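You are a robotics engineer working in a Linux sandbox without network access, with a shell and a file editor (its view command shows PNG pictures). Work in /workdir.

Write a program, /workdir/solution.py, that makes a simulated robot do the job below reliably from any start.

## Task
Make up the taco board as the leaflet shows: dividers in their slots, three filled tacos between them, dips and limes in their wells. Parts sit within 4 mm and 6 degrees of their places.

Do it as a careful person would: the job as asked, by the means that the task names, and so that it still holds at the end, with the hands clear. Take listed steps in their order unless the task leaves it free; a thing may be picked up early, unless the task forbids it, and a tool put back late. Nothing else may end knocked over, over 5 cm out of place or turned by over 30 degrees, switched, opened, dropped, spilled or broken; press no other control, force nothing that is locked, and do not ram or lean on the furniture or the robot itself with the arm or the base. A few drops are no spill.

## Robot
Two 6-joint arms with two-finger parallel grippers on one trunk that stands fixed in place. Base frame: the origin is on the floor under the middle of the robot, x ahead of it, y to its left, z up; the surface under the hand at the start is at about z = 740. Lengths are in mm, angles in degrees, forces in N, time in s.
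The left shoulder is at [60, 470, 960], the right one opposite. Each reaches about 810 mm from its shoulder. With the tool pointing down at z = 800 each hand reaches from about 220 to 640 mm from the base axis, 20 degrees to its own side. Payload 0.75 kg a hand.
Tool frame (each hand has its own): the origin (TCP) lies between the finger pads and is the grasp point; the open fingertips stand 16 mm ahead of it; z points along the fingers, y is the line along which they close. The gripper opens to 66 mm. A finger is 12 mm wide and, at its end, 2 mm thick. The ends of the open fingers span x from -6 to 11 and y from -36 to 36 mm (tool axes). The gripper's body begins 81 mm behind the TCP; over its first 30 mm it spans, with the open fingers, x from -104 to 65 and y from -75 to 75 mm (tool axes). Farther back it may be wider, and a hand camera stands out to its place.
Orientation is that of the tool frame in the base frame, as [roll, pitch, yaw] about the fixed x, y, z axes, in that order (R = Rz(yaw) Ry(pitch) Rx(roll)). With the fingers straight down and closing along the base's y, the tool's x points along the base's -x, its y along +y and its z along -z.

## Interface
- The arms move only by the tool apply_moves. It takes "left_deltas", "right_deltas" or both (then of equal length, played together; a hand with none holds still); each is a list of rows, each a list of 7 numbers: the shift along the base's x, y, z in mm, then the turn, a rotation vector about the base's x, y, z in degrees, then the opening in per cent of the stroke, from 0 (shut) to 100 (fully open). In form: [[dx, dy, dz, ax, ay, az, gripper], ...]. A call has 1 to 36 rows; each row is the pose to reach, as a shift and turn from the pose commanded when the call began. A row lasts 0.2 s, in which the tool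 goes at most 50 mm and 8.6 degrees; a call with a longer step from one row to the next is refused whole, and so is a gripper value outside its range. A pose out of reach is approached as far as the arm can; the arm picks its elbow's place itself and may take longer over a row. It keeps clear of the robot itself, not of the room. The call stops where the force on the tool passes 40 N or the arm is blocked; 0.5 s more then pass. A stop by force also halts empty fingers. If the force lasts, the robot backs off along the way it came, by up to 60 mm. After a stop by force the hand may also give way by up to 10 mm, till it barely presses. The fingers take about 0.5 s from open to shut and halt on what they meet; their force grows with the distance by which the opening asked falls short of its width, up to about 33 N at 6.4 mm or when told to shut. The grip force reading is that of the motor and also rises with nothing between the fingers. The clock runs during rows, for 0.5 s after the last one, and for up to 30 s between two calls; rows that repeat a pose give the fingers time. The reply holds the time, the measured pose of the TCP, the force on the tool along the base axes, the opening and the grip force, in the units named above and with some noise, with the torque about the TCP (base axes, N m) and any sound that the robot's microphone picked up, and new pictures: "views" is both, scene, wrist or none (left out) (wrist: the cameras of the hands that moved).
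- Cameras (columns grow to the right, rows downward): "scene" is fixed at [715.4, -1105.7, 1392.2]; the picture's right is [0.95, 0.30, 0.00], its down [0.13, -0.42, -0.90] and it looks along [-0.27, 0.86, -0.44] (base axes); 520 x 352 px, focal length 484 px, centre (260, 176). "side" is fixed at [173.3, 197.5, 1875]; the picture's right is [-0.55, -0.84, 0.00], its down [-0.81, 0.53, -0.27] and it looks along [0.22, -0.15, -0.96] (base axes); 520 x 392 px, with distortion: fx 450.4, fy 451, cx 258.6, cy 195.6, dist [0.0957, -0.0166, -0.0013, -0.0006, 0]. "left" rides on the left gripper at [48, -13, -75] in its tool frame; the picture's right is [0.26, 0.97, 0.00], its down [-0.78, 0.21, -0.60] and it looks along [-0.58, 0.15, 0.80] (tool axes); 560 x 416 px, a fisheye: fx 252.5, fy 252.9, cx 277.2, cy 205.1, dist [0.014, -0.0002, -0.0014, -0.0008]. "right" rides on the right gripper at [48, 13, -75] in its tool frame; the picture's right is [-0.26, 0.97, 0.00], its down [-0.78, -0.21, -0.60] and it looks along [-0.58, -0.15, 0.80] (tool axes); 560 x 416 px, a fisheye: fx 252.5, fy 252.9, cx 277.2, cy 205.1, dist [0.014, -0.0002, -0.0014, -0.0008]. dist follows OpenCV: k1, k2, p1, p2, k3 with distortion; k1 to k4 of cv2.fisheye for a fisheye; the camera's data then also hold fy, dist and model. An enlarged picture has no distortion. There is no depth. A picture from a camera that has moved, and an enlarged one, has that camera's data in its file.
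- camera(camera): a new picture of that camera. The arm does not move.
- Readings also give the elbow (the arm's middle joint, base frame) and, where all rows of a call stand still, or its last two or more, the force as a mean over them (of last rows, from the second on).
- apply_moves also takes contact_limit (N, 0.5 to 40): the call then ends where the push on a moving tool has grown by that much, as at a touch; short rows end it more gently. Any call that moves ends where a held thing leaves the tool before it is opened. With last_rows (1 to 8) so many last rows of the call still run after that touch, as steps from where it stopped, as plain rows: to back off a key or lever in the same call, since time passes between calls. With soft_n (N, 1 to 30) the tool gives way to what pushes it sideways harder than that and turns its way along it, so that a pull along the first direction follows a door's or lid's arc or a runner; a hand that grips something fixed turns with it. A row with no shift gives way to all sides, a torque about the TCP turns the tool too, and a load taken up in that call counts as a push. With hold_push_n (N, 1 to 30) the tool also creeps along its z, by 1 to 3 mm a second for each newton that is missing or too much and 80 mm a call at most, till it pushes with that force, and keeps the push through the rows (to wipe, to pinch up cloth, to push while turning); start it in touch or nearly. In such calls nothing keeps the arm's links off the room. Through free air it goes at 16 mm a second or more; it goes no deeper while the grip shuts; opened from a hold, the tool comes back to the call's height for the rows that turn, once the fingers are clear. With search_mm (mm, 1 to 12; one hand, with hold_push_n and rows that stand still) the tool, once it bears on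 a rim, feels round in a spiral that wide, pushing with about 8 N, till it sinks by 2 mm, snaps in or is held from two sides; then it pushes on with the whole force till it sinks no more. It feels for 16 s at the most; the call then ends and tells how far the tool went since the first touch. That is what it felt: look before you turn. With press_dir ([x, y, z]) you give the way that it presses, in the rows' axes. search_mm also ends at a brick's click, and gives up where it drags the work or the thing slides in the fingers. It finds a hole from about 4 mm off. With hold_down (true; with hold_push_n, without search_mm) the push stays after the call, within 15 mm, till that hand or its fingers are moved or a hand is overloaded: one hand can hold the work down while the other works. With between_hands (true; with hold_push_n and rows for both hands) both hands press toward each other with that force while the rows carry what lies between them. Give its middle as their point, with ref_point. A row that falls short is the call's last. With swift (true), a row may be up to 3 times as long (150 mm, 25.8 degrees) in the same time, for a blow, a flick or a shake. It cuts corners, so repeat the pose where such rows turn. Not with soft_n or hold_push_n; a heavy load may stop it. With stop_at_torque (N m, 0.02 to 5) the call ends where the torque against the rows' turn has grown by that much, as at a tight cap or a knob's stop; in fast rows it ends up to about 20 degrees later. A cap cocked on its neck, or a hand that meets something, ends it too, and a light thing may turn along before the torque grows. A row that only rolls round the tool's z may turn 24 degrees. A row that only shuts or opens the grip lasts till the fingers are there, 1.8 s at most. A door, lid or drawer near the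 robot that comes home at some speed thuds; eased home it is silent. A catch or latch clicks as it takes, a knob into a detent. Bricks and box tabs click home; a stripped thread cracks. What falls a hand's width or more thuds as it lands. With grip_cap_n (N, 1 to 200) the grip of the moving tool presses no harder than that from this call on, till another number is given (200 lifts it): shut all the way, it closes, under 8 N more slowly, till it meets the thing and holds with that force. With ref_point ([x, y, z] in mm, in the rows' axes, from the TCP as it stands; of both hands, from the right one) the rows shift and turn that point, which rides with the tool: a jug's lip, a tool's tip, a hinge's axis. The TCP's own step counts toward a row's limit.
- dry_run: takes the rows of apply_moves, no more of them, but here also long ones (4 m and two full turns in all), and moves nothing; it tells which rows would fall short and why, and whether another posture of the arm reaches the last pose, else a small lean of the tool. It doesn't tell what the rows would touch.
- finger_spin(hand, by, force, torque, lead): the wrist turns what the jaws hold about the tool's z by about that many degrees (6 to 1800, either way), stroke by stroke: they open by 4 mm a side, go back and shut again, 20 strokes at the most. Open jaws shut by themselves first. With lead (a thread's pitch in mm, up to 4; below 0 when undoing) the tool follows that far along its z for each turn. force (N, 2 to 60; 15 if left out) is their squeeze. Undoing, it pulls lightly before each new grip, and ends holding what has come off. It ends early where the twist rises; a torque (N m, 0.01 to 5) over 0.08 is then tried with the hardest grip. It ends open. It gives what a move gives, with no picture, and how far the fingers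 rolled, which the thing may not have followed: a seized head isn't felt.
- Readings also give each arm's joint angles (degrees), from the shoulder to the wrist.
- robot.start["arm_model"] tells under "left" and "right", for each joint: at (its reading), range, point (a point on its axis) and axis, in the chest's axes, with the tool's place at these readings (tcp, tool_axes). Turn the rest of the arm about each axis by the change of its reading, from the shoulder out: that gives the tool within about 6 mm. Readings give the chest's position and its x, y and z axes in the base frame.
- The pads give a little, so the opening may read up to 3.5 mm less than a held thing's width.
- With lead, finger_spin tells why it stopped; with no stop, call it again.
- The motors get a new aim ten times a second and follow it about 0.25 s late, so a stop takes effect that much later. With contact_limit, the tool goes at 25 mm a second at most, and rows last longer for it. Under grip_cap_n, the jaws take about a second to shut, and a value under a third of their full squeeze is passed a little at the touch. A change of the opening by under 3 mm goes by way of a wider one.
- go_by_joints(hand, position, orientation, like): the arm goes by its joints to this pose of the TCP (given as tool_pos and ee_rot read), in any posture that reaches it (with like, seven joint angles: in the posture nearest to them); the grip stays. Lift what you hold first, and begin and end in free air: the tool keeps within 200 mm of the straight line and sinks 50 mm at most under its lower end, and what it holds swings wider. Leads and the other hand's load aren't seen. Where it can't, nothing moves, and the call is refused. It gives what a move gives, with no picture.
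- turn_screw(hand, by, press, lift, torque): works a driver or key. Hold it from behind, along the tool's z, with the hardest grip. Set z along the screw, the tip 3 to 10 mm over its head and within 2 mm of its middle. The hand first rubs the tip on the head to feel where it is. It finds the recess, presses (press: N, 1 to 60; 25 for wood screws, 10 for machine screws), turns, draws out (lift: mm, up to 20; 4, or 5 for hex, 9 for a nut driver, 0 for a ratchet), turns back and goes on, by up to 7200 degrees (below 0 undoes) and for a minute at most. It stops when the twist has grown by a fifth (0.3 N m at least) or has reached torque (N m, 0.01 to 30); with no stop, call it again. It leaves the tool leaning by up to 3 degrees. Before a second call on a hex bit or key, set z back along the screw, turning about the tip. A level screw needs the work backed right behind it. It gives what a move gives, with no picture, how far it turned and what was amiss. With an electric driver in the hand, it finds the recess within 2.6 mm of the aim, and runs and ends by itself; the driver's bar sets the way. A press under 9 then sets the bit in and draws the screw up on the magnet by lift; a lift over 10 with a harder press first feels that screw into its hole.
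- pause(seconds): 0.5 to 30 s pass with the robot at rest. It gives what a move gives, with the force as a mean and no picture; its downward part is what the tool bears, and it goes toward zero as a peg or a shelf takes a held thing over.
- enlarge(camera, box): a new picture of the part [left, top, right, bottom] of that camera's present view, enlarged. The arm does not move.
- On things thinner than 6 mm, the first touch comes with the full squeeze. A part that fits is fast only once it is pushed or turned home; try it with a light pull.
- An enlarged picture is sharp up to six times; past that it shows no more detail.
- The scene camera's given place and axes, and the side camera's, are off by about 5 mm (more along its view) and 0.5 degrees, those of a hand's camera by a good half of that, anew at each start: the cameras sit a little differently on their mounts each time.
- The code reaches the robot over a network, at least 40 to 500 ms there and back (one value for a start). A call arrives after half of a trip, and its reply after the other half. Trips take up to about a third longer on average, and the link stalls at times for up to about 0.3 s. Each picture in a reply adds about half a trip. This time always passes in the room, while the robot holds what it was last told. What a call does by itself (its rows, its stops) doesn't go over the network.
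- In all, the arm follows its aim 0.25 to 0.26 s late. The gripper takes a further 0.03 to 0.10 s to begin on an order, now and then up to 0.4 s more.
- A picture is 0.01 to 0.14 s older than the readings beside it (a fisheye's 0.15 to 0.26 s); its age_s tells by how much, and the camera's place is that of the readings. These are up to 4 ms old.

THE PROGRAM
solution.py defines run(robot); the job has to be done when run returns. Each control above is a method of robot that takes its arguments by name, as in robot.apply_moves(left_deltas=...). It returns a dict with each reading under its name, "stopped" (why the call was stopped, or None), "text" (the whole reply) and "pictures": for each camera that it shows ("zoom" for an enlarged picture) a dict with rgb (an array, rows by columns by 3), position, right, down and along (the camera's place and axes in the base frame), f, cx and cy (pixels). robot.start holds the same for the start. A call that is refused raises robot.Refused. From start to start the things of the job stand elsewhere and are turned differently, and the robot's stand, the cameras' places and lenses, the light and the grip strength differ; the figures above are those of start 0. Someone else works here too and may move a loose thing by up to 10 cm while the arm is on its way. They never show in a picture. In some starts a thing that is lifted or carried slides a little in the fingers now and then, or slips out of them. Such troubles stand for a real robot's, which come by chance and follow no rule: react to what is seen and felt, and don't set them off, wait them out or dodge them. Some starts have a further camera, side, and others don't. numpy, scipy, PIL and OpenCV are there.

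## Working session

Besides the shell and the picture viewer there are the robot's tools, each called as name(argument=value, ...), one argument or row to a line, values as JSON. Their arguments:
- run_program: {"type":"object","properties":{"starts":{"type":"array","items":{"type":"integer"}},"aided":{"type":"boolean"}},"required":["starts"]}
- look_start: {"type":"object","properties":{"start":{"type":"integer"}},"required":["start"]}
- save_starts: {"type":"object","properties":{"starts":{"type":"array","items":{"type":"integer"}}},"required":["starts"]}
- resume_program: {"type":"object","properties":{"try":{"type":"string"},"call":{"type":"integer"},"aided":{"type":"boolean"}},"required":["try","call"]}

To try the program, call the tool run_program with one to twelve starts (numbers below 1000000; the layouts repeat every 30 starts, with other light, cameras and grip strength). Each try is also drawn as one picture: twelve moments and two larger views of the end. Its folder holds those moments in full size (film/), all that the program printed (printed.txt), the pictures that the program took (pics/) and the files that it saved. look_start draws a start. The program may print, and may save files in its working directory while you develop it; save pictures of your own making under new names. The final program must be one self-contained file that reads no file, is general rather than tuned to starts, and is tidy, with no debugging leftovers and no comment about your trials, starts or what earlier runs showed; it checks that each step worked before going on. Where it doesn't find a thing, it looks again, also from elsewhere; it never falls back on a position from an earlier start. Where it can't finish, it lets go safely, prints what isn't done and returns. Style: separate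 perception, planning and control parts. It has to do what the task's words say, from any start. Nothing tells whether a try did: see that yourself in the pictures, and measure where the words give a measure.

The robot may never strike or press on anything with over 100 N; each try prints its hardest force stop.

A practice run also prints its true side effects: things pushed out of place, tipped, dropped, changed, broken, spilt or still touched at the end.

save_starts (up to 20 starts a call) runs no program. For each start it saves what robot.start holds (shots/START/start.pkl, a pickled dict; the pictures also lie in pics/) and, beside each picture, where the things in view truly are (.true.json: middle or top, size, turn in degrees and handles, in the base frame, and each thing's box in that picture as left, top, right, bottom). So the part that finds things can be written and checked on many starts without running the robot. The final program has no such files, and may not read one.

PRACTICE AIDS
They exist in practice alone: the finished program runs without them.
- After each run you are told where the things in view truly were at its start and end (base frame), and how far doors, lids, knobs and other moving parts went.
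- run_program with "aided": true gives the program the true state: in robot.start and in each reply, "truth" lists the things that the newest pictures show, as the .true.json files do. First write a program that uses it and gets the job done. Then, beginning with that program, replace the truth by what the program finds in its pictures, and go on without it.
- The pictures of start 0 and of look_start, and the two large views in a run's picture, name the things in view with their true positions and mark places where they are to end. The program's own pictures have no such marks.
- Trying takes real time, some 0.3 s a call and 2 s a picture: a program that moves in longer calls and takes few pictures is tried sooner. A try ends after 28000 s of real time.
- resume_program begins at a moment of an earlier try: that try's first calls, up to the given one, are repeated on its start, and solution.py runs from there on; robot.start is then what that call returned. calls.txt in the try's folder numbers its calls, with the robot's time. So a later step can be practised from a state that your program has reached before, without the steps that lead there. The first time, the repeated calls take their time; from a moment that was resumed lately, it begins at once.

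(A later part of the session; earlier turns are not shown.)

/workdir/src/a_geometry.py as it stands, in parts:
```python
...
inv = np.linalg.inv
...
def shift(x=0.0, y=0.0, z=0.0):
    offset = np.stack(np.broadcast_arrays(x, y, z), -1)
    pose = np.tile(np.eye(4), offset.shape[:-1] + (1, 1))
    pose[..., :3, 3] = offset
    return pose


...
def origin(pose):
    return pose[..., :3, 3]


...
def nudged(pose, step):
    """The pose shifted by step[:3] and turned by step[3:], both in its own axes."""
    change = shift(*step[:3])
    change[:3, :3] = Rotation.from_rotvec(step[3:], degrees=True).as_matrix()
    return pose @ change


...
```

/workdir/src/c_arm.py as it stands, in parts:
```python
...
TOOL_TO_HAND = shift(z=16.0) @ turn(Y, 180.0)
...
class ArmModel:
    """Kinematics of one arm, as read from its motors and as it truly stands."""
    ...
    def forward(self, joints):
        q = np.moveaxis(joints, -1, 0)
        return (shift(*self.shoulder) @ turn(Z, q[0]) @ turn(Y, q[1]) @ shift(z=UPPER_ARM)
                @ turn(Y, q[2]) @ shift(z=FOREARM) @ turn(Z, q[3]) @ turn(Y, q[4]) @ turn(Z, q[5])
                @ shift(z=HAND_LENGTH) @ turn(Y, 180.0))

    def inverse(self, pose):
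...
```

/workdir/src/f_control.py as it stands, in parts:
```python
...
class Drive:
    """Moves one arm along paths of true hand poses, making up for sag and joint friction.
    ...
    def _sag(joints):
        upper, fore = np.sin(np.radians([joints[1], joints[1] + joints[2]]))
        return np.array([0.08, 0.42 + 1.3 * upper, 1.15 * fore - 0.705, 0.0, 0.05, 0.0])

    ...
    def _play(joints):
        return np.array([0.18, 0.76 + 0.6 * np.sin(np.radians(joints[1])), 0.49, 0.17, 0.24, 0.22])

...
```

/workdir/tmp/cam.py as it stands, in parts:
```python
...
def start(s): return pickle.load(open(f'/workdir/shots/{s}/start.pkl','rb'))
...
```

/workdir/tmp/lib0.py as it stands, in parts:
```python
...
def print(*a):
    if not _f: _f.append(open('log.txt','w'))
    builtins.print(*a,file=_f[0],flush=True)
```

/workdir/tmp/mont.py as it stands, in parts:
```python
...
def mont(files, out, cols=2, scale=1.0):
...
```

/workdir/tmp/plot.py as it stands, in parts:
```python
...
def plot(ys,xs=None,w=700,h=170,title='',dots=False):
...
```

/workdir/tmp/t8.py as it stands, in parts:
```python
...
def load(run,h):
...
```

run_program(
  starts=[61,63,67,69,72,74,75,79,82,86,87,89],
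  aided=true,
)

```text
start 61: the program ran to its end; ended at 194 s after 51 calls; force stops 0; side effects: none; picture: runs/009_start61/film.png
truly, at the start (base frame, mm): taco board middle [388.0, 161.0, 752.0], turned -91.0 degrees; taco divider middle [309.0, 568.0, 766.0], turned -90.0 degrees; taco divider middle [318.0, 510.0, 766.0], turned 83.0 degrees; taco divider middle [309.0, 448.0, 766.0], turned -90.0 degrees; taco divider middle [309.0, 388.0, 766.0], turned -90.0 degrees; stand-up shell middle [310.0, 662.0, 770.0], turned 99.0 degrees; taco meat portion middle [553.0, 127.0, 750.0], turned 175.0 degrees; cheese stick middle [217.0, 18.0, 746.0], turned 147.0 degrees; tomato slice middle [239.0, 266.0, 746.0], turned 17.0 degrees; stand-up shell middle [469.0, 478.0, 774.0], turned -90.0 degrees; taco meat portion middle [497.0, -134.0, 754.0], turned -90.0 degrees; cheese stick middle [379.0, -134.0, 750.0], turned -90.0 degrees; avocado slice middle [284.0, -95.0, 750.0], turned -154.0 degrees; stand-up shell middle [469.0, 393.0, 774.0], turned -90.0 degrees; taco meat portion middle [535.0, -233.0, 754.0], turned -25.0 degrees; cheese stick middle [379.0, -190.0, 750.0], turned -90.0 degrees
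truly, at the end (base frame, mm): taco board middle [388.0, 161.0, 752.0], turned -91.0 degrees; taco divider middle [309.0, 568.0, 766.0], turned -90.0 degrees; taco divider middle [318.0, 510.0, 766.0], turned 83.0 degrees; taco divider middle [309.0, 448.0, 766.0], turned -90.0 degrees; taco divider middle [309.0, 388.0, 766.0], turned -90.0 degrees; stand-up shell middle [310.0, 662.0, 770.0], turned 99.0 degrees; taco meat portion middle [553.0, 127.0, 750.0], turned 175.0 degrees; cheese stick middle [217.0, 18.0, 746.0], turned 147.0 degrees; tomato slice middle [239.0, 266.0, 746.0], turned 17.0 degrees; stand-up shell middle [469.0, 478.0, 774.0], turned -90.0 degrees; taco meat portion middle [497.0, -134.0, 754.0], turned -90.0 degrees; cheese stick middle [379.0, -134.0, 750.0], turned -90.0 degrees; avocado slice middle [284.0, -95.0, 750.0], turned -154.0 degrees; stand-up shell middle [469.0, 393.0, 774.0], turned -90.0 degrees; taco meat portion middle [535.0, -233.0, 754.0], turned -25.0 degrees; cheese stick middle [379.0, -190.0, 750.0], turned -90.0 degrees

start 63: the program ran to its end; ended at 192 s after 51 calls; force stops 0; side effects: none; picture: runs/009_start63/film.png
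truly, at the start (base frame, mm): taco board middle [413.0, 101.0, 752.0], turned -84.0 degrees; taco divider middle [341.0, 505.0, 766.0], turned 102.0 degrees; taco divider middle [309.0, 458.0, 766.0], turned -90.0 degrees; taco divider middle [333.0, 395.0, 766.0], turned 79.0 degrees; taco divider middle [309.0, 338.0, 766.0], turned -90.0 degrees; stand-up shell middle [469.0, 513.0, 774.0], turned -90.0 degrees; taco meat portion middle [656.0, -209.0, 750.0], turned -25.0 degrees; cheese stick middle [320.0, -124.0, 750.0], turned -100.0 degrees; tomato slice middle [236.0, 199.0, 746.0], turned -167.0 degrees; stand-up shell middle [469.0, 428.0, 774.0], turned -90.0 degrees; taco meat portion middle [525.0, -315.0, 754.0], turned 0.0 degrees; cheese stick middle [379.0, -184.0, 750.0], turned -90.0 degrees; avocado slice middle [404.0, -418.0, 746.0], turned 44.0 degrees; stand-up shell middle [446.0, 331.0, 774.0], turned -92.0 degrees; taco meat portion middle [497.0, -240.0, 754.0], turned -90.0 degrees; cheese stick middle [379.0, -240.0, 750.0], turned -90.0 degrees
truly, at the end (base frame, mm): taco board middle [413.0, 101.0, 752.0], turned -84.0 degrees; taco divider middle [341.0, 505.0, 766.0], turned 102.0 degrees; taco divider middle [309.0, 458.0, 766.0], turned -90.0 degrees; taco divider middle [333.0, 395.0, 766.0], turned 79.0 degrees; taco divider middle [309.0, 338.0, 766.0], turned -90.0 degrees; stand-up shell middle [469.0, 513.0, 774.0], turned -90.0 degrees; taco meat portion middle [656.0, -209.0, 750.0], turned -25.0 degrees; cheese stick middle [320.0, -124.0, 750.0], turned -100.0 degrees; tomato slice middle [236.0, 199.0, 746.0], turned -167.0 degrees; stand-up shell middle [469.0, 428.0, 774.0], turned -90.0 degrees; taco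 meat portion middle [525.0, -315.0, 754.0], turned 0.0 degrees; cheese stick middle [379.0, -184.0, 750.0], turned -90.0 degrees; avocado slice middle [404.0, -418.0, 746.0], turned 44.0 degrees; stand-up shell middle [446.0, 331.0, 774.0], turned -92.0 degrees; taco meat portion middle [497.0, -240.0, 754.0], turned -90.0 degrees; cheese stick middle [379.0, -240.0, 750.0], turned -90.0 degrees

start 67: the program ran to its end; ended at 194 s after 50 calls; force stops 0; side effects: none; picture: runs/009_start67/film.png
truly, at the start (base frame, mm): taco board middle [399.0, 41.0, 752.0], turned -91.0 degrees; taco divider middle [295.0, 465.0, 766.0], turned -89.0 degrees; taco divider middle [285.0, 408.0, 766.0], turned -32.0 degrees; taco divider middle [298.0, 345.0, 766.0], turned -89.0 degrees; taco divider middle [299.0, 285.0, 766.0], turned -89.0 degrees; stand-up shell middle [340.0, 539.0, 770.0], turned 91.0 degrees; taco meat portion middle [503.0, -219.0, 754.0], turned 67.0 degrees; cheese stick middle [379.0, -178.0, 750.0], turned -90.0 degrees; tomato slice middle [267.0, -432.0, 746.0], turned 112.0 degrees; stand-up shell middle [424.0, 395.0, 774.0], turned 93.0 degrees; taco meat portion middle [618.0, -246.0, 750.0], turned -163.0 degrees; cheese stick middle [391.0, -241.0, 750.0], turned -42.0 degrees; avocado slice middle [279.0, -234.0, 750.0], turned -90.0 degrees; stand-up shell middle [459.0, 294.0, 774.0], turned -89.0 degrees; taco meat portion middle [552.0, 15.0, 750.0], turned -12.0 degrees; cheese stick middle [224.0, -87.0, 746.0], turned 133.0 degrees
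truly, at the end (base frame, mm): taco board middle [399.0, 41.0, 752.0], turned -91.0 degrees; taco divider middle [295.0, 465.0, 766.0], turned -89.0 degrees; taco divider middle [285.0, 408.0, 766.0], turned -32.0 degrees; taco divider middle [298.0, 345.0, 766.0], turned -89.0 degrees; taco divider middle [299.0, 285.0, 766.0], turned -89.0 degrees; stand-up shell middle [340.0, 539.0, 770.0], turned 91.0 degrees; taco meat portion middle [503.0, -219.0, 754.0], turned 67.0 degrees; cheese stick middle [379.0, -178.0, 750.0], turned -90.0 degrees; tomato slice middle [267.0, -432.0, 746.0], turned 112.0 degrees; stand-up shell middle [424.0, 395.0, 774.0], turned 93.0 degrees; taco meat portion middle [618.0, -246.0, 750.0], turned -163.0 degrees; cheese stick middle [391.0, -241.0, 750.0], turned -42.0 degrees; avocado slice middle [279.0, -234.0, 750.0], turned -90.0 degrees; stand-up shell middle [459.0, 294.0, 774.0], turned -89.0 degrees; taco meat portion middle [552.0, 15.0, 750.0], turned -12.0 degrees; cheese stick middle [224.0, -87.0, 746.0], turned 133.0 degrees

start 69: the program ran to its end; ended at 205 s after 50 calls; force stops 0; side effects: none; picture: runs/009_start69/film.png
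truly, at the start (base frame, mm): taco board middle [513.0, 43.0, 752.0], turned -92.0 degrees; taco divider middle [433.0, 468.0, 766.0], turned -145.0 degrees; taco divider middle [409.0, 408.0, 766.0], turned -90.0 degrees; taco divider middle [409.0, 348.0, 766.0], turned -90.0 degrees; taco divider middle [409.0, 288.0, 766.0], turned -90.0 degrees; stand-up shell middle [569.0, 463.0, 774.0], turned -90.0 degrees; taco meat portion middle [597.0, -178.0, 754.0], turned -90.0 degrees; cheese stick middle [497.0, -191.0, 750.0], turned -137.0 degrees; tomato slice middle [335.0, -99.0, 746.0], turned -24.0 degrees; stand-up shell middle [569.0, 378.0, 774.0], turned -90.0 degrees; taco meat portion middle [597.0, -234.0, 754.0], turned -90.0 degrees; cheese stick middle [388.0, -477.0, 746.0], turned -132.0 degrees; avocado slice middle [311.0, -289.0, 746.0], turned 7.0 degrees; stand-up shell middle [332.0, 124.0, 770.0], turned 19.0 degrees; taco meat portion middle [597.0, -290.0, 754.0], turned -90.0 degrees; cheese stick middle [479.0, -290.0, 750.0], turned -90.0 degrees
truly, at the end (base frame, mm): taco board middle [513.0, 43.0, 752.0], turned -92.0 degrees; taco divider middle [433.0, 468.0, 766.0], turned -145.0 degrees; taco divider middle [409.0, 408.0, 766.0], turned -90.0 degrees; taco divider middle [409.0, 348.0, 766.0], turned -90.0 degrees; taco divider middle [409.0, 288.0, 766.0], turned -90.0 degrees; stand-up shell middle [569.0, 463.0, 774.0], turned -90.0 degrees; taco meat portion middle [597.0, -178.0, 754.0], turned -90.0 degrees; cheese stick middle [497.0, -191.0, 750.0], turned -137.0 degrees; tomato slice middle [335.0, -99.0, 746.0], turned -24.0 degrees; stand-up shell middle [569.0, 378.0, 774.0], turned -90.0 degrees; taco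 meat portion middle [597.0, -234.0, 754.0], turned -90.0 degrees; cheese stick middle [388.0, -477.0, 746.0], turned -132.0 degrees; avocado slice middle [311.0, -289.0, 746.0], turned 7.0 degrees; stand-up shell middle [332.0, 124.0, 770.0], turned 19.0 degrees; taco meat portion middle [597.0, -290.0, 754.0], turned -90.0 degrees; cheese stick middle [479.0, -290.0, 750.0], turned -90.0 degrees

start 72: the program ran to its end; ended at 210 s after 50 calls; force stops 0; side effects: none; picture: runs/009_start72/film.png
truly, at the start (base frame, mm): taco board middle [424.0, 98.0, 752.0], turned -90.0 degrees; taco divider middle [359.0, 518.0, 766.0], turned -90.0 degrees; taco divider middle [359.0, 458.0, 766.0], turned -90.0 degrees; taco divider middle [359.0, 398.0, 766.0], turned -90.0 degrees; taco divider middle [390.0, 327.0, 766.0], turned -74.0 degrees; stand-up shell middle [519.0, 513.0, 774.0], turned -90.0 degrees; taco meat portion middle [596.0, -164.0, 754.0], turned 180.0 degrees; cheese stick middle [348.0, -416.0, 746.0], turned -33.0 degrees; tomato slice middle [267.0, -59.0, 746.0], turned 80.0 degrees; stand-up shell middle [337.0, 631.0, 770.0], turned 124.0 degrees; taco meat portion middle [611.0, 28.0, 750.0], turned -8.0 degrees; cheese stick middle [429.0, -184.0, 750.0], turned -90.0 degrees; avocado slice middle [329.0, -184.0, 750.0], turned -90.0 degrees; stand-up shell middle [519.0, 343.0, 774.0], turned -90.0 degrees; taco meat portion middle [535.0, -233.0, 754.0], turned -179.0 degrees; cheese stick middle [370.0, -126.0, 750.0], turned -99.0 degrees
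truly, at the end (base frame, mm): taco board middle [424.0, 98.0, 752.0], turned -90.0 degrees; taco divider middle [359.0, 518.0, 766.0], turned -90.0 degrees; taco divider middle [359.0, 458.0, 766.0], turned -90.0 degrees; taco divider middle [359.0, 398.0, 766.0], turned -90.0 degrees; taco divider middle [390.0, 327.0, 766.0], turned -74.0 degrees; stand-up shell middle [519.0, 513.0, 774.0], turned -90.0 degrees; taco meat portion middle [596.0, -164.0, 754.0], turned 180.0 degrees; cheese stick middle [348.0, -416.0, 746.0], turned -33.0 degrees; tomato slice middle [267.0, -59.0, 746.0], turned 80.0 degrees; stand-up shell middle [337.0, 631.0, 770.0], turned 124.0 degrees; taco meat portion middle [611.0, 28.0, 750.0], turned -8.0 degrees; cheese stick middle [429.0, -184.0, 750.0], turned -90.0 degrees; avocado slice middle [329.0, -184.0, 750.0], turned -90.0 degrees; stand-up shell middle [519.0, 343.0, 774.0], turned -90.0 degrees; taco meat portion middle [535.0, -233.0, 754.0], turned -179.0 degrees; cheese stick middle [370.0, -126.0, 750.0], turned -99.0 degrees

start 74: the program ran to its end; ended at 194 s after 51 calls; force stops 0; side effects: none; picture: runs/009_start74/film.png
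truly, at the start (base frame, mm): taco board middle [390.0, 111.0, 752.0], turned 168.0 degrees; taco divider middle [336.0, 501.0, 766.0], turned -105.0 degrees; taco divider middle [302.0, 443.0, 766.0], turned -91.0 degrees; taco divider middle [300.0, 383.0, 766.0], turned -91.0 degrees; taco divider middle [317.0, 323.0, 766.0], turned 92.0 degrees; stand-up shell middle [463.0, 495.0, 774.0], turned -91.0 degrees; taco meat portion middle [497.0, -128.0, 754.0], turned -90.0 degrees; cheese stick middle [379.0, -128.0, 750.0], turned -90.0 degrees; tomato slice middle [279.0, -128.0, 750.0], turned -90.0 degrees; stand-up shell middle [493.0, 405.0, 774.0], turned 101.0 degrees; taco meat portion middle [497.0, -184.0, 754.0], turned -90.0 degrees; cheese stick middle [379.0, -184.0, 750.0], turned -90.0 degrees; avocado slice middle [544.0, -326.0, 750.0], turned 70.0 degrees; stand-up shell middle [459.0, 325.0, 774.0], turned -91.0 degrees; taco meat portion middle [497.0, -240.0, 754.0], turned -90.0 degrees; cheese stick middle [379.0, -240.0, 750.0], turned -90.0 degrees
truly, at the end (base frame, mm): taco board middle [390.0, 111.0, 752.0], turned 168.0 degrees; taco divider middle [336.0, 501.0, 766.0], turned -105.0 degrees; taco divider middle [302.0, 443.0, 766.0], turned -91.0 degrees; taco divider middle [300.0, 383.0, 766.0], turned -91.0 degrees; taco divider middle [317.0, 323.0, 766.0], turned 92.0 degrees; stand-up shell middle [463.0, 495.0, 774.0], turned -91.0 degrees; taco meat portion middle [497.0, -128.0, 754.0], turned -90.0 degrees; cheese stick middle [379.0, -128.0, 750.0], turned -90.0 degrees; tomato slice middle [279.0, -128.0, 750.0], turned -90.0 degrees; stand-up shell middle [493.0, 405.0, 774.0], turned 101.0 degrees; taco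 meat portion middle [497.0, -184.0, 754.0], turned -90.0 degrees; cheese stick middle [379.0, -184.0, 750.0], turned -90.0 degrees; avocado slice middle [544.0, -326.0, 750.0], turned 70.0 degrees; stand-up shell middle [459.0, 325.0, 774.0], turned -91.0 degrees; taco meat portion middle [497.0, -240.0, 754.0], turned -90.0 degrees; cheese stick middle [379.0, -240.0, 750.0], turned -90.0 degrees

start 75: the program ran to its end; ended at 202 s after 50 calls; force stops 0; side effects: none; picture: runs/009_start75/film.png
truly, at the start (base frame, mm): taco board middle [491.0, 52.0, 752.0], turned -88.0 degrees; taco divider middle [409.0, 468.0, 766.0], turned -90.0 degrees; taco divider middle [409.0, 408.0, 766.0], turned -90.0 degrees; taco divider middle [409.0, 348.0, 766.0], turned -90.0 degrees; taco divider middle [409.0, 288.0, 766.0], turned -90.0 degrees; stand-up shell middle [569.0, 463.0, 774.0], turned -90.0 degrees; taco meat portion middle [707.0, -218.0, 750.0], turned -50.0 degrees; cheese stick middle [454.0, -182.0, 750.0], turned -70.0 degrees; tomato slice middle [331.0, -79.0, 746.0], turned 138.0 degrees; stand-up shell middle [569.0, 378.0, 774.0], turned -90.0 degrees; taco meat portion middle [587.0, -258.0, 754.0], turned 79.0 degrees; cheese stick middle [466.0, -233.0, 750.0], turned -90.0 degrees; avocado slice middle [330.0, 168.0, 746.0], turned -16.0 degrees; stand-up shell middle [569.0, 293.0, 774.0], turned -90.0 degrees; taco meat portion middle [474.0, -483.0, 750.0], turned 147.0 degrees; cheese stick middle [600.0, -368.0, 750.0], turned -27.0 degrees
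truly, at the end (base frame, mm): taco board middle [491.0, 52.0, 752.0], turned -88.0 degrees; taco divider middle [409.0, 468.0, 766.0], turned -90.0 degrees; taco divider middle [409.0, 408.0, 766.0], turned -90.0 degrees; taco divider middle [409.0, 348.0, 766.0], turned -90.0 degrees; taco divider middle [409.0, 288.0, 766.0], turned -90.0 degrees; stand-up shell middle [569.0, 463.0, 774.0], turned -90.0 degrees; taco meat portion middle [707.0, -218.0, 750.0], turned -50.0 degrees; cheese stick middle [454.0, -182.0, 750.0], turned -70.0 degrees; tomato slice middle [331.0, -79.0, 746.0], turned 138.0 degrees; stand-up shell middle [569.0, 378.0, 774.0], turned -90.0 degrees; taco meat portion middle [587.0, -258.0, 754.0], turned 79.0 degrees; cheese stick middle [466.0, -233.0, 750.0], turned -90.0 degrees; avocado slice middle [330.0, 168.0, 746.0], turned -16.0 degrees; stand-up shell middle [569.0, 293.0, 774.0], turned -90.0 degrees; taco meat portion middle [474.0, -483.0, 750.0], turned 147.0 degrees; cheese stick middle [600.0, -368.0, 750.0], turned -27.0 degrees

start 79: the program ran to its end; ended at 185 s after 50 calls; force stops 0; side effects: none; picture: runs/009_start79/film.png
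truly, at the start (base frame, mm): taco board middle [429.0, 100.0, 752.0], turned -93.0 degrees; taco divider middle [359.0, 518.0, 766.0], turned -90.0 degrees; taco divider middle [359.0, 458.0, 766.0], turned -90.0 degrees; taco divider middle [359.0, 398.0, 766.0], turned -90.0 degrees; taco divider middle [359.0, 338.0, 766.0], turned -90.0 degrees; stand-up shell middle [480.0, 527.0, 774.0], turned -90.0 degrees; taco meat portion middle [562.0, -113.0, 754.0], turned 101.0 degrees; cheese stick middle [547.0, -181.0, 750.0], turned -90.0 degrees; tomato slice middle [271.0, 50.0, 746.0], turned -23.0 degrees; stand-up shell middle [584.0, 494.0, 774.0], turned 4.0 degrees; taco meat portion middle [710.0, -181.0, 750.0], turned 24.0 degrees; cheese stick middle [429.0, -184.0, 750.0], turned -90.0 degrees; avocado slice middle [340.0, -139.0, 750.0], turned 174.0 degrees; stand-up shell middle [497.0, 341.0, 774.0], turned 55.0 degrees; taco meat portion middle [541.0, -280.0, 754.0], turned 2.0 degrees; cheese stick middle [429.0, -240.0, 750.0], turned -90.0 degrees
truly, at the end (base frame, mm): taco board middle [429.0, 100.0, 752.0], turned -93.0 degrees; taco divider middle [359.0, 518.0, 766.0], turned -90.0 degrees; taco divider middle [359.0, 458.0, 766.0], turned -90.0 degrees; taco divider middle [359.0, 398.0, 766.0], turned -90.0 degrees; taco divider middle [359.0, 338.0, 766.0], turned -90.0 degrees; stand-up shell middle [480.0, 527.0, 774.0], turned -90.0 degrees; taco meat portion middle [562.0, -113.0, 754.0], turned 101.0 degrees; cheese stick middle [547.0, -181.0, 750.0], turned -90.0 degrees; tomato slice middle [271.0, 50.0, 746.0], turned -23.0 degrees; stand-up shell middle [584.0, 494.0, 774.0], turned 4.0 degrees; taco meat portion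 middle [710.0, -181.0, 750.0], turned 24.0 degrees; cheese stick middle [429.0, -184.0, 750.0], turned -90.0 degrees; avocado slice middle [340.0, -139.0, 750.0], turned 174.0 degrees; stand-up shell middle [497.0, 341.0, 774.0], turned 55.0 degrees; taco meat portion middle [541.0, -280.0, 754.0], turned 2.0 degrees; cheese stick middle [429.0, -240.0, 750.0], turned -90.0 degrees

start 82: the program ran to its end; ended at 210 s after 52 calls; force stops 0; side effects: none; picture: runs/009_start82/film.png
truly, at the start (base frame, mm): taco board middle [504.0, 150.0, 752.0], turned -90.0 degrees; taco divider middle [409.0, 568.0, 766.0], turned -90.0 degrees; taco divider middle [409.0, 508.0, 766.0], turned -90.0 degrees; taco divider middle [409.0, 448.0, 766.0], turned -90.0 degrees; taco divider middle [409.0, 388.0, 766.0], turned -90.0 degrees; stand-up shell middle [509.0, 551.0, 774.0], turned -25.0 degrees; taco meat portion middle [656.0, 180.0, 750.0], turned -160.0 degrees; cheese stick middle [479.0, -78.0, 750.0], turned -90.0 degrees; tomato slice middle [296.0, -25.0, 746.0], turned 152.0 degrees; stand-up shell middle [368.0, 692.0, 770.0], turned -97.0 degrees; taco meat portion middle [597.0, -134.0, 754.0], turned -90.0 degrees; cheese stick middle [591.0, -86.0, 750.0], turned -75.0 degrees; avocado slice middle [334.0, 77.0, 746.0], turned -54.0 degrees; stand-up shell middle [642.0, 540.0, 774.0], turned 10.0 degrees; taco meat portion middle [597.0, -190.0, 754.0], turned -90.0 degrees; cheese stick middle [479.0, -190.0, 750.0], turned -90.0 degrees
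truly, at the end (base frame, mm): taco board middle [504.0, 150.0, 752.0], turned -90.0 degrees; taco divider middle [409.0, 568.0, 766.0], turned -90.0 degrees; taco divider middle [409.0, 508.0, 766.0], turned -90.0 degrees; taco divider middle [409.0, 448.0, 766.0], turned -90.0 degrees; taco divider middle [409.0, 388.0, 766.0], turned -90.0 degrees; stand-up shell middle [509.0, 551.0, 774.0], turned -25.0 degrees; taco meat portion middle [656.0, 180.0, 750.0], turned -160.0 degrees; cheese stick middle [479.0, -78.0, 750.0], turned -90.0 degrees; tomato slice middle [296.0, -25.0, 746.0], turned 152.0 degrees; stand-up shell middle [368.0, 692.0, 770.0], turned -97.0 degrees; taco meat portion middle [597.0, -134.0, 754.0], turned -90.0 degrees; cheese stick middle [591.0, -86.0, 750.0], turned -75.0 degrees; avocado slice middle [334.0, 77.0, 746.0], turned -54.0 degrees; stand-up shell middle [642.0, 540.0, 774.0], turned 10.0 degrees; taco meat portion middle [597.0, -190.0, 754.0], turned -90.0 degrees; cheese stick middle [479.0, -190.0, 750.0], turned -90.0 degrees

start 86: the program ran to its end; ended at 196 s after 50 calls; force stops 0; side effects: none; picture: runs/009_start86/film.png
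truly, at the start (base frame, mm): taco board middle [493.0, 147.0, 752.0], turned -88.0 degrees; taco divider middle [392.0, 554.0, 766.0], turned 110.0 degrees; taco divider middle [359.0, 508.0, 766.0], turned -90.0 degrees; taco divider middle [359.0, 448.0, 766.0], turned -90.0 degrees; taco divider middle [359.0, 388.0, 766.0], turned -90.0 degrees; stand-up shell middle [354.0, 690.0, 770.0], turned 105.0 degrees; taco meat portion middle [415.0, -76.0, 754.0], turned 101.0 degrees; cheese stick middle [427.0, -177.0, 750.0], turned -163.0 degrees; tomato slice middle [425.0, -367.0, 746.0], turned 84.0 degrees; stand-up shell middle [519.0, 478.0, 774.0], turned -90.0 degrees; taco meat portion middle [547.0, -134.0, 754.0], turned -90.0 degrees; cheese stick middle [659.0, -128.0, 746.0], turned 10.0 degrees; avocado slice middle [275.0, 188.0, 746.0], turned -11.0 degrees; stand-up shell middle [519.0, 393.0, 774.0], turned -90.0 degrees; taco meat portion middle [544.0, -75.0, 754.0], turned -72.0 degrees; cheese stick middle [317.0, -390.0, 746.0], turned -44.0 degrees
truly, at the end (base frame, mm): taco board middle [493.0, 147.0, 752.0], turned -88.0 degrees; taco divider middle [392.0, 554.0, 766.0], turned 110.0 degrees; taco divider middle [359.0, 508.0, 766.0], turned -90.0 degrees; taco divider middle [359.0, 448.0, 766.0], turned -90.0 degrees; taco divider middle [359.0, 388.0, 766.0], turned -90.0 degrees; stand-up shell middle [354.0, 690.0, 770.0], turned 105.0 degrees; taco meat portion middle [415.0, -76.0, 754.0], turned 101.0 degrees; cheese stick middle [427.0, -177.0, 750.0], turned -163.0 degrees; tomato slice middle [425.0, -367.0, 746.0], turned 84.0 degrees; stand-up shell middle [519.0, 478.0, 774.0], turned -90.0 degrees; taco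 meat portion middle [547.0, -134.0, 754.0], turned -90.0 degrees; cheese stick middle [659.0, -128.0, 746.0], turned 10.0 degrees; avocado slice middle [275.0, 188.0, 746.0], turned -11.0 degrees; stand-up shell middle [519.0, 393.0, 774.0], turned -90.0 degrees; taco meat portion middle [544.0, -75.0, 754.0], turned -72.0 degrees; cheese stick middle [317.0, -390.0, 746.0], turned -44.0 degrees

start 87: the program ran to its end; ended at 194 s after 51 calls; force stops 0; side effects: none; picture: runs/009_start87/film.png
truly, at the start (base frame, mm): taco board middle [415.0, 148.0, 752.0], turned -93.0 degrees; taco divider middle [309.0, 568.0, 766.0], turned -90.0 degrees; taco divider middle [309.0, 508.0, 766.0], turned -90.0 degrees; taco divider middle [295.0, 444.0, 766.0], turned 144.0 degrees; taco divider middle [309.0, 388.0, 766.0], turned -90.0 degrees; stand-up shell middle [469.0, 563.0, 774.0], turned -90.0 degrees; taco meat portion middle [473.0, -232.0, 754.0], turned 94.0 degrees; cheese stick middle [234.0, 152.0, 746.0], turned -113.0 degrees; tomato slice middle [237.0, 76.0, 746.0], turned -104.0 degrees; stand-up shell middle [479.0, 462.0, 774.0], turned 94.0 degrees; taco meat portion middle [497.0, -134.0, 754.0], turned -90.0 degrees; cheese stick middle [238.0, -5.0, 746.0], turned 83.0 degrees; avocado slice middle [396.0, -198.0, 750.0], turned -180.0 degrees; stand-up shell middle [469.0, 393.0, 774.0], turned -90.0 degrees; taco meat portion middle [497.0, -190.0, 754.0], turned -90.0 degrees; cheese stick middle [198.0, -170.0, 746.0], turned -178.0 degrees
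truly, at the end (base frame, mm): taco board middle [415.0, 148.0, 752.0], turned -93.0 degrees; taco divider middle [309.0, 568.0, 766.0], turned -90.0 degrees; taco divider middle [309.0, 508.0, 766.0], turned -90.0 degrees; taco divider middle [295.0, 444.0, 766.0], turned 144.0 degrees; taco divider middle [309.0, 388.0, 766.0], turned -90.0 degrees; stand-up shell middle [469.0, 563.0, 774.0], turned -90.0 degrees; taco meat portion middle [473.0, -232.0, 754.0], turned 94.0 degrees; cheese stick middle [234.0, 152.0, 746.0], turned -113.0 degrees; tomato slice middle [237.0, 76.0, 746.0], turned -104.0 degrees; stand-up shell middle [479.0, 462.0, 774.0], turned 94.0 degrees; taco meat portion middle [497.0, -134.0, 754.0], turned -90.0 degrees; cheese stick middle [238.0, -5.0, 746.0], turned 83.0 degrees; avocado slice middle [396.0, -198.0, 750.0], turned -180.0 degrees; stand-up shell middle [469.0, 393.0, 774.0], turned -90.0 degrees; taco meat portion middle [497.0, -190.0, 754.0], turned -90.0 degrees; cheese stick middle [198.0, -170.0, 746.0], turned -178.0 degrees

start 89: the program ran to its end; ended at 214 s after 51 calls; force stops 0; side effects: none; picture: runs/009_start89/film.png
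truly, at the start (base frame, mm): taco board middle [468.0, 159.0, 752.0], turned -89.0 degrees; taco divider middle [359.0, 568.0, 766.0], turned -90.0 degrees; taco divider middle [359.0, 508.0, 766.0], turned -90.0 degrees; taco divider middle [359.0, 448.0, 766.0], turned -90.0 degrees; taco divider middle [359.0, 388.0, 766.0], turned -90.0 degrees; stand-up shell middle [418.0, 688.0, 770.0], turned 72.0 degrees; taco meat portion middle [547.0, -78.0, 754.0], turned -90.0 degrees; cheese stick middle [696.0, -154.0, 746.0], turned -107.0 degrees; tomato slice middle [284.0, 262.0, 746.0], turned 168.0 degrees; stand-up shell middle [601.0, 424.0, 774.0], turned 0.0 degrees; taco meat portion middle [547.0, -134.0, 754.0], turned -90.0 degrees; cheese stick middle [398.0, -86.0, 750.0], turned 162.0 degrees; avocado slice middle [243.0, -338.0, 746.0], turned -168.0 degrees; stand-up shell middle [490.0, 406.0, 774.0], turned 85.0 degrees; taco meat portion middle [547.0, -190.0, 754.0], turned -90.0 degrees; cheese stick middle [460.0, -126.0, 750.0], turned -5.0 degrees
truly, at the end (base frame, mm): taco board middle [468.0, 159.0, 752.0], turned -89.0 degrees; taco divider middle [359.0, 568.0, 766.0], turned -90.0 degrees; taco divider middle [359.0, 508.0, 766.0], turned -90.0 degrees; taco divider middle [359.0, 448.0, 766.0], turned -90.0 degrees; taco divider middle [359.0, 388.0, 766.0], turned -90.0 degrees; stand-up shell middle [418.0, 688.0, 770.0], turned 72.0 degrees; taco meat portion middle [547.0, -78.0, 754.0], turned -90.0 degrees; cheese stick middle [696.0, -154.0, 746.0], turned -107.0 degrees; tomato slice middle [284.0, 262.0, 746.0], turned 168.0 degrees; stand-up shell middle [601.0, 424.0, 774.0], turned 0.0 degrees; taco meat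 portion middle [547.0, -134.0, 754.0], turned -90.0 degrees; cheese stick middle [398.0, -86.0, 750.0], turned 162.0 degrees; avocado slice middle [243.0, -338.0, 746.0], turned -168.0 degrees; stand-up shell middle [490.0, 406.0, 774.0], turned 85.0 degrees; taco meat portion middle [547.0, -190.0, 754.0], turned -90.0 degrees; cheese stick middle [460.0, -126.0, 750.0], turned -5.0 degrees
```

```bash
cd /workdir; ls runs | grep 009 | wc -l; cat > tmp/fine.py <<'E'
import re,glob,sys,numpy as np
np.set_printoptions(precision=2,suppress=True,linewidth=200)
D={}
for f in glob.glob('runs/009_*/log.txt'):
    k=0
    for l in open(f):
        b=re.findall(r'\[([^\]]*)\]',l); t=l.split()[0]
        if t=='fine': t+=str(k%5); k+=1
        D.setdefault(t,[]).append([float(v) for v in b[1].split()])
for t,v in D.items(): v=np.array(v); print(t,len(v),'mean',v.mean(0),'rms',np.sqrt((v**2).mean(0)),'max',abs(v).max(0))
E
python3 tmp/fine.py
```

```text
12
park 36 mean [ 0.1   0.02 -1.86  0.03  0.27  0.02] rms [0.96 0.84 2.3  0.29 0.4  0.2 ] max [2.04 2.   4.1  0.8  0.9  0.4 ]
cal 120 mean [ 0.38  0.11 -0.52  0.07  0.11 -0.03] rms [1.48 0.96 1.62 0.31 0.25 0.26] max [3.79 4.47 6.19 0.73 0.67 1.02]
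sur 132 mean [ 0.21 -0.02  0.29  0.02  0.04  0.02] rms [1.63 0.97 2.06 0.17 0.31 0.31] max [ 5.94  3.75 14.65  0.5   1.48  0.85]
half 24 mean [ 0.05  0.14  0.57  0.07  0.14 -0.02] rms [1.37 0.86 1.16 0.15 0.27 0.3 ] max [3.75 1.92 3.68 0.38 0.73 0.55]
hov 48 mean [-0.46  0.1   0.08 -0.02  0.24  0.04] rms [1.34 1.01 1.29 0.3  0.44 0.26] max [3.7  2.29 4.4  0.75 1.   0.9 ]
fine0 48 mean [-0.48  0.26 -0.01 -0.02  0.2   0.04] rms [1.18 1.01 1.29 0.31 0.34 0.21] max [2.87 3.74 3.46 0.8  1.1  0.58]
fine1 48 mean [-0.19 -0.21  0.05 -0.03  0.1   0.02] rms [1.3  0.88 1.1  0.24 0.3  0.2 ] max [3.01 2.32 3.05 0.79 1.2  0.5 ]
fine2 48 mean [-0.12 -0.17 -0.11  0.01  0.04 -0.05] rms [1.36 0.97 1.23 0.22 0.25 0.21] max [3.64 2.63 4.54 1.09 0.7  0.49]
fine3 48 mean [-0.1   0.11  0.15 -0.    0.01 -0.02] rms [1.14 0.82 1.02 0.19 0.28 0.2 ] max [3.12 1.94 2.36 0.54 1.1  0.43]
fine4 48 mean [-0.25  0.18 -0.    0.07  0.06  0.03] rms [1.28 1.03 1.39 0.25 0.27 0.17] max [3.29 2.88 4.43 1.1  0.8  0.58]
```

```bash
cd /workdir; cat tmp/plot.py | head -30; cat > tmp/fr.py <<'E'
import pickle,glob,sys; sys.path.insert(0,'tmp')
from plot import plot; from mont import mont
exec(open('src/a_geometry.py').read()); exec(open('src/c_arm.py').read()); exec(open('src/f_control.py').read())
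np.set_printoptions(precision=2,suppress=True,linewidth=200)
R=[]
for i,f in enumerate(sorted(glob.glob('runs/009_*/hist.pkl'))):
    H=pickle.load(open(f,'rb'))
    for side in('left','right'):
        h=[x for x in H if x[0]==side]
        q0=np.array([x[1] for x in h]); q1=np.array([x[3] for x in h]); c=np.array([x[2][-1] for x in h])
        g=np.array([Drive._sag(q) for q in q1]); p=np.array([Drive._play(q) for q in q1])
        lead=c+g-q1; dq=q1-q0; ask=c+g-q0
        R.append((lead,dq,ask,p,q1))
        o=[]
        for j in range(6):
            m=abs(dq[:,j])>0.15; A=np.c_[np.sign(dq[m,j])*p[m,j],np.ones(m.sum())]; x=np.linalg.lstsq(A,lead[m,j],rcond=None)[0]; o.append([*x,(lead[m,j]-A@x).std()])
        o=np.array(o)
        if i<5: print(f[13:16],side[0],'scale',o[:,0],'off',o[:,1],'res',o[:,2])
lead,dq,ask,p,q1=[np.vstack(x) for x in zip(*R)]
ims=[plot([np.clip(lead[:,j]/p[:,j],-3,3)],[np.arcsinh(dq[:,j]*10)],w=480,h=330,title=f'q{j}',dots=True) for j in range(6)]
mont(ims,'tmp/a.png',3)
E
python3 tmp/fr.py
```

```text
import numpy as np, cv2
COL=[(200,60,0),(0,0,220),(0,150,0),(160,0,160),(0,140,200),(80,80,80)]
def plot(ys,xs=None,w=700,h=170,title='',dots=False):
    im=np.full((h,w,3),255,'u1'); ys=[np.asarray(y,float) for y in ys]; xs=[np.arange(len(y)) for y in ys] if xs is None else [np.asarray(x,float) for x in xs]
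    lo,hi=min(y.min() for y in ys),max(y.max() for y in ys); a,b=min(x.min() for x in xs),max(x.max() for x in xs)
    f=lambda x,y:np.stack([5+(x-a)/(b-a+1e-9)*(w-10),h-5-(y-lo)/(hi-lo+1e-9)*(h-22)],-1).astype('i4')
    cv2.polylines(im,[f(np.array([a,b]),np.zeros(2))],0,(200,200,200))
    for x,y,c in zip(xs,ys,COL):
        if dots:
            for p in f(x,y): cv2.circle(im,tuple(p),2,c,-1)
        else: cv2.polylines(im,[f(x,y)],0,c,1,cv2.LINE_AA)
    cv2.putText(im,f'{title} y[{lo:.2f},{hi:.2f}] x[{a:.1f},{b:.1f}]',(4,12),0,.4,(0,0,0)); im[-1]=0; im[:,-1]=0
    return im
t61 l scale [ 0.63  1.01  0.86 -0.16  1.18  1.  ] off [ 0.03 -0.38 -0.03 -0.25  0.1   0.16] res [0.1  0.2  0.28 0.3  0.28 0.31]
t61 r scale [0.78 0.98 0.81 0.   0.95 0.86] off [ 0.01 -0.16 -0.3   0.04  0.22 -0.08] res [0.11 0.24 0.36 0.23 0.28 0.26]
t63 l scale [0.25 0.97 0.76 0.47 1.31 0.74] off [ 0.08 -0.4  -0.06 -0.11  0.12  0.11] res [0.13 0.19 0.26 0.47 0.25 0.42]
t63 r scale [ 0.79  0.93  0.42 -0.02  0.83  0.11] off [-0.09 -0.4  -0.13  0.53  0.09 -0.46] res [0.23 0.27 0.46 0.76 0.4  0.85]
t67 l scale [0.74 1.05 0.75 0.16 1.57 1.06] off [ 0.09 -0.47 -0.25 -0.23  0.28  0.34] res [0.15 0.3  0.46 0.34 0.37 0.46]
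t67 r scale [0.58 0.99 0.7  1.03 1.3  0.88] off [-0.02 -0.26 -0.13 -0.12  0.    0.05] res [0.14 0.31 0.47 0.31 0.28 0.3 ]
t69 l scale [ 0.86  1.14  1.   -0.92  1.15  0.67] off [ 0.02 -0.42 -0.36 -0.37  0.3   0.32] res [0.18 0.27 0.33 0.69 0.35 0.78]
t69 r scale [0.63 1.04 0.88 1.01 0.63 1.06] off [-0.03 -0.25 -0.14 -0.02  0.07 -0.02] res [0.13 0.13 0.17 0.29 0.22 0.23]
t72 l scale [ 0.97  1.16  1.09 -0.23  1.74  1.23] off [ 0.08 -0.21 -0.37 -0.1   0.29  0.19] res [0.14 0.36 0.48 0.57 0.35 0.33]
t72 r scale [ 1.15  0.98  0.79 -0.    1.41  0.9 ] off [-0.02 -0.16 -0.19  0.11  0.05 -0.01] res [0.08 0.25 0.33 0.31 0.37 0.3 ]
```

View /workdir/tmp/a.png

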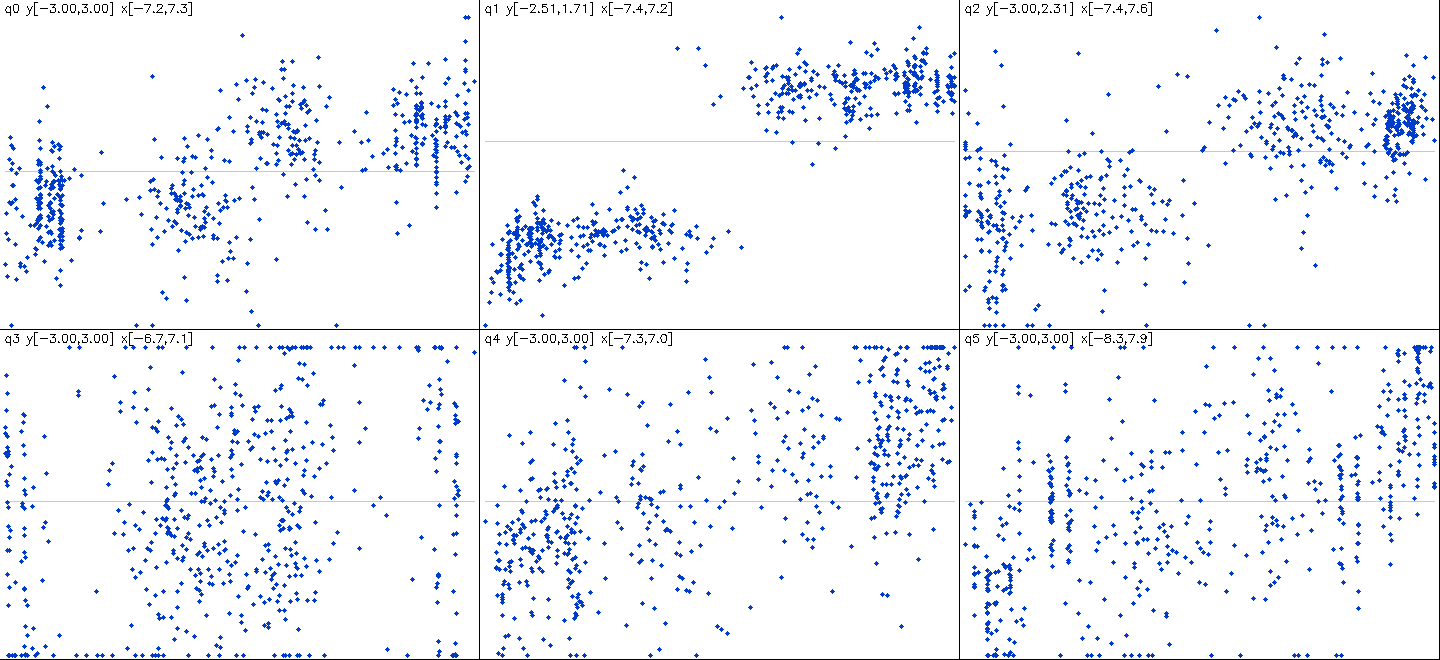

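```bash
cd /workdir; cat > tmp/fr2.py <<'E'
import pickle,glob,sys; sys.path.insert(0,'tmp')
from plot import plot; from mont import mont
exec(open('src/a_geometry.py').read()); exec(open('src/c_arm.py').read()); exec(open('src/f_control.py').read())
np.set_printoptions(precision=2,suppress=True,linewidth=220)
st=pickle.load(open('shots/0/start.pkl','rb'))
S=[]
def feats(a,q):
    P=a.forward(q); r=np.radians(q); s1,s2=np.sin(r[:,1]),np.sin(r[:,1]+r[:,2])
    # torque arms of hand weight along z and x
    def U(q): P=a.forward(q); return np.stack([P[:,2,2],-P[:,2,0]],1)
    G=np.stack([(U(q+e*1e-3)-U(q))/np.radians(1e-3) for e in np.eye(6)],1)
    return s1,s2,G
for i,f in enumerate(sorted(glob.glob('runs/009_*/hist.pkl'))):
    H=pickle.load(open(f,'rb'))
    for side in('left','right'):
        a=ArmModel(side,st); h=[x for x in H if x[0]==side]
        q0=np.array([x[1] for x in h]); q1=np.array([x[3] for x in h]); c=np.array([x[2][-1] for x in h])
        T=a.forward(c)@inv(TOOL_TO_HAND)
        Ji=np.stack([(a.inverse(shift(*e[:3]*1e-3)@nudged(T,np.r_[0,0,0,e[3:]]*1e-3)@TOOL_TO_HAND)-a.inverse(T@TOOL_TO_HAND))/1e-3 for e in np.eye(6)],-1)
        T0=a.forward(q0[0]-Drive._sag(q0[0]))@inv(TOOL_TO_HAND)
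        S.append(dict(a=a,q0=q0,q1=q1,c=c,Ji=Ji,ft=feats(a,q1),T0=T0,name=f[14:16]+side[0],h=h))
rows=[];ys=[];meta=[]
NG=8
for k,s in enumerate(S):
    s1,s2,G=s['ft']; dq=s['q1']-s['q0']
    for n in range(len(dq)):
        for j in range(6):
            if abs(dq[n,j])<0.2: continue
            sg=np.sign(dq[n,j]); r=np.zeros(6*NG+len(S)*12)
            r[j*NG:(j+1)*NG]=[1,s1[n],s2[n],G[n,j,0],G[n,j,1],sg,sg*s1[n],sg*s2[n]]
            r[6*NG+k*12:6*NG+k*12+6]=-s['Ji'][n,j]*[2,2,3,.4,.4,.3]; r[6*NG+k*12+6+j]=sg*.07
            rows.append(r); ys.append(s['c'][n,j]-s['q1'][n,j]); meta.append((k,n,j,dq[n,j]))
A=np.array(rows); y=np.array(ys); meta=np.array(meta); w=np.ones(len(y))/.08
for it in range(5):
    x=np.linalg.solve((A*w[:,None]**2).T@A+np.eye(A.shape[1]),(A*w[:,None]**2).T@y); res=y-A@x; w=1/.08/np.sqrt(1+(res/.15)**2)
print('1 s1 s2 Gz Gx sg sg*s1 sg*s2'); print(x[:6*NG].reshape(6,NG)); P=x[6*NG:].reshape(-1,12)*[2,2,3,.4,.4,.3,*[.07]*6]
print('per-arm mean',P.mean(0),'\nstd',P.std(0))
for s,p in list(zip(S,P))[:8]:
    T=shift(*p[:3])@nudged(s['T0'],np.r_[0,0,0,p[3:6]]); print(s['name'],origin(T),Rotation.from_matrix(T[:3,:3]).as_euler('xyz',degrees=True), s['a'].inverse(T@TOOL_TO_HAND)-s['q0'][0])
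for j in range(6): m=meta[:,2]==j; print(j,'rms small',res[m&(abs(meta[:,3])<5)].std().round(3),'large',res[m&(abs(meta[:,3])>5)].std().round(3))
mont([plot([np.clip(res[meta[:,2]==j],-.6,.6)],[np.arcsinh(meta[meta[:,2]==j,3]*10)],w=480,h=260,title=f'q{j}',dots=True) for j in range(6)],'tmp/a.png',3)
E
python3 tmp/fr2.py
```

```text
1 s1 s2 Gz Gx sg sg*s1 sg*s2
[[-0.04  0.01  0.04  0.    0.    0.1   0.    0.04]
 [-0.21 -0.95 -0.59 -0.22  0.03  0.81  0.49 -0.02]
 [-0.08 -0.16 -0.24  0.08 -0.08  0.72 -0.12 -0.36]
 [ 0.09  0.03 -0.11 -0.63  0.02  0.04  0.03  0.01]
 [-0.21 -0.03  0.28 -0.32  0.03  0.12 -0.03  0.05]
 [-0.01 -0.02  0.12  0.    0.   -0.24 -0.02  0.4 ]]
per-arm mean [-0.48  0.52 -1.29 -0.06  0.2   0.    0.    0.    0.    0.    0.   -0.  ] 
std [0.6  0.34 0.72 0.22 0.07 0.07 0.03 0.04 0.05 0.04 0.03 0.04]
61l [ 323.67  143.93 1051.4 ] [-179.63    0.27  179.87] [ 0.04 -0.84 -0.47 -0.01  0.07  0.18]
61r [ 277.45  -82.78 1058.76] [179.46   0.24 179.92] [ 0.   -1.05 -0.14  0.   -0.12  0.18]
63l [ 334.22  115.77 1040.55] [-179.65    0.34  179.85] [-0.07 -0.87 -0.5   0.07  0.25  0.08]
63r [ 436.39 -252.23 1007.61] [179.69   0.35 179.97] [ 0.06 -0.86 -0.33 -0.03  0.1   0.09]
67l [354.02  -9.08 970.61] [-179.33    0.4   179.85] [-0.05 -1.46  0.07  0.04 -0.25  0.  ]
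67r [ 421.84 -340.58 1014.09] [ 179.79    0.46 -179.78] [ 0.09 -0.8  -0.28 -0.03  0.07 -0.03]
69l [350.11  51.5  968.69] [-179.46    0.29  179.82] [-0.01 -1.07 -0.32 -0.08  0.06  0.07]
69r [ 419.72 -323.09 1073.57] [ 179.88    0.44 -179.98] [ 0.   -0.8  -0.31 -0.   -0.01  0.08]
0 rms small 0.11 large 0.108
1 rms small 0.18 large 0.156
2 rms small 0.301 large 0.266
3 rms small 0.214 large 0.219
4 rms small 0.242 large 0.222
5 rms small 0.272 large 0.22
```

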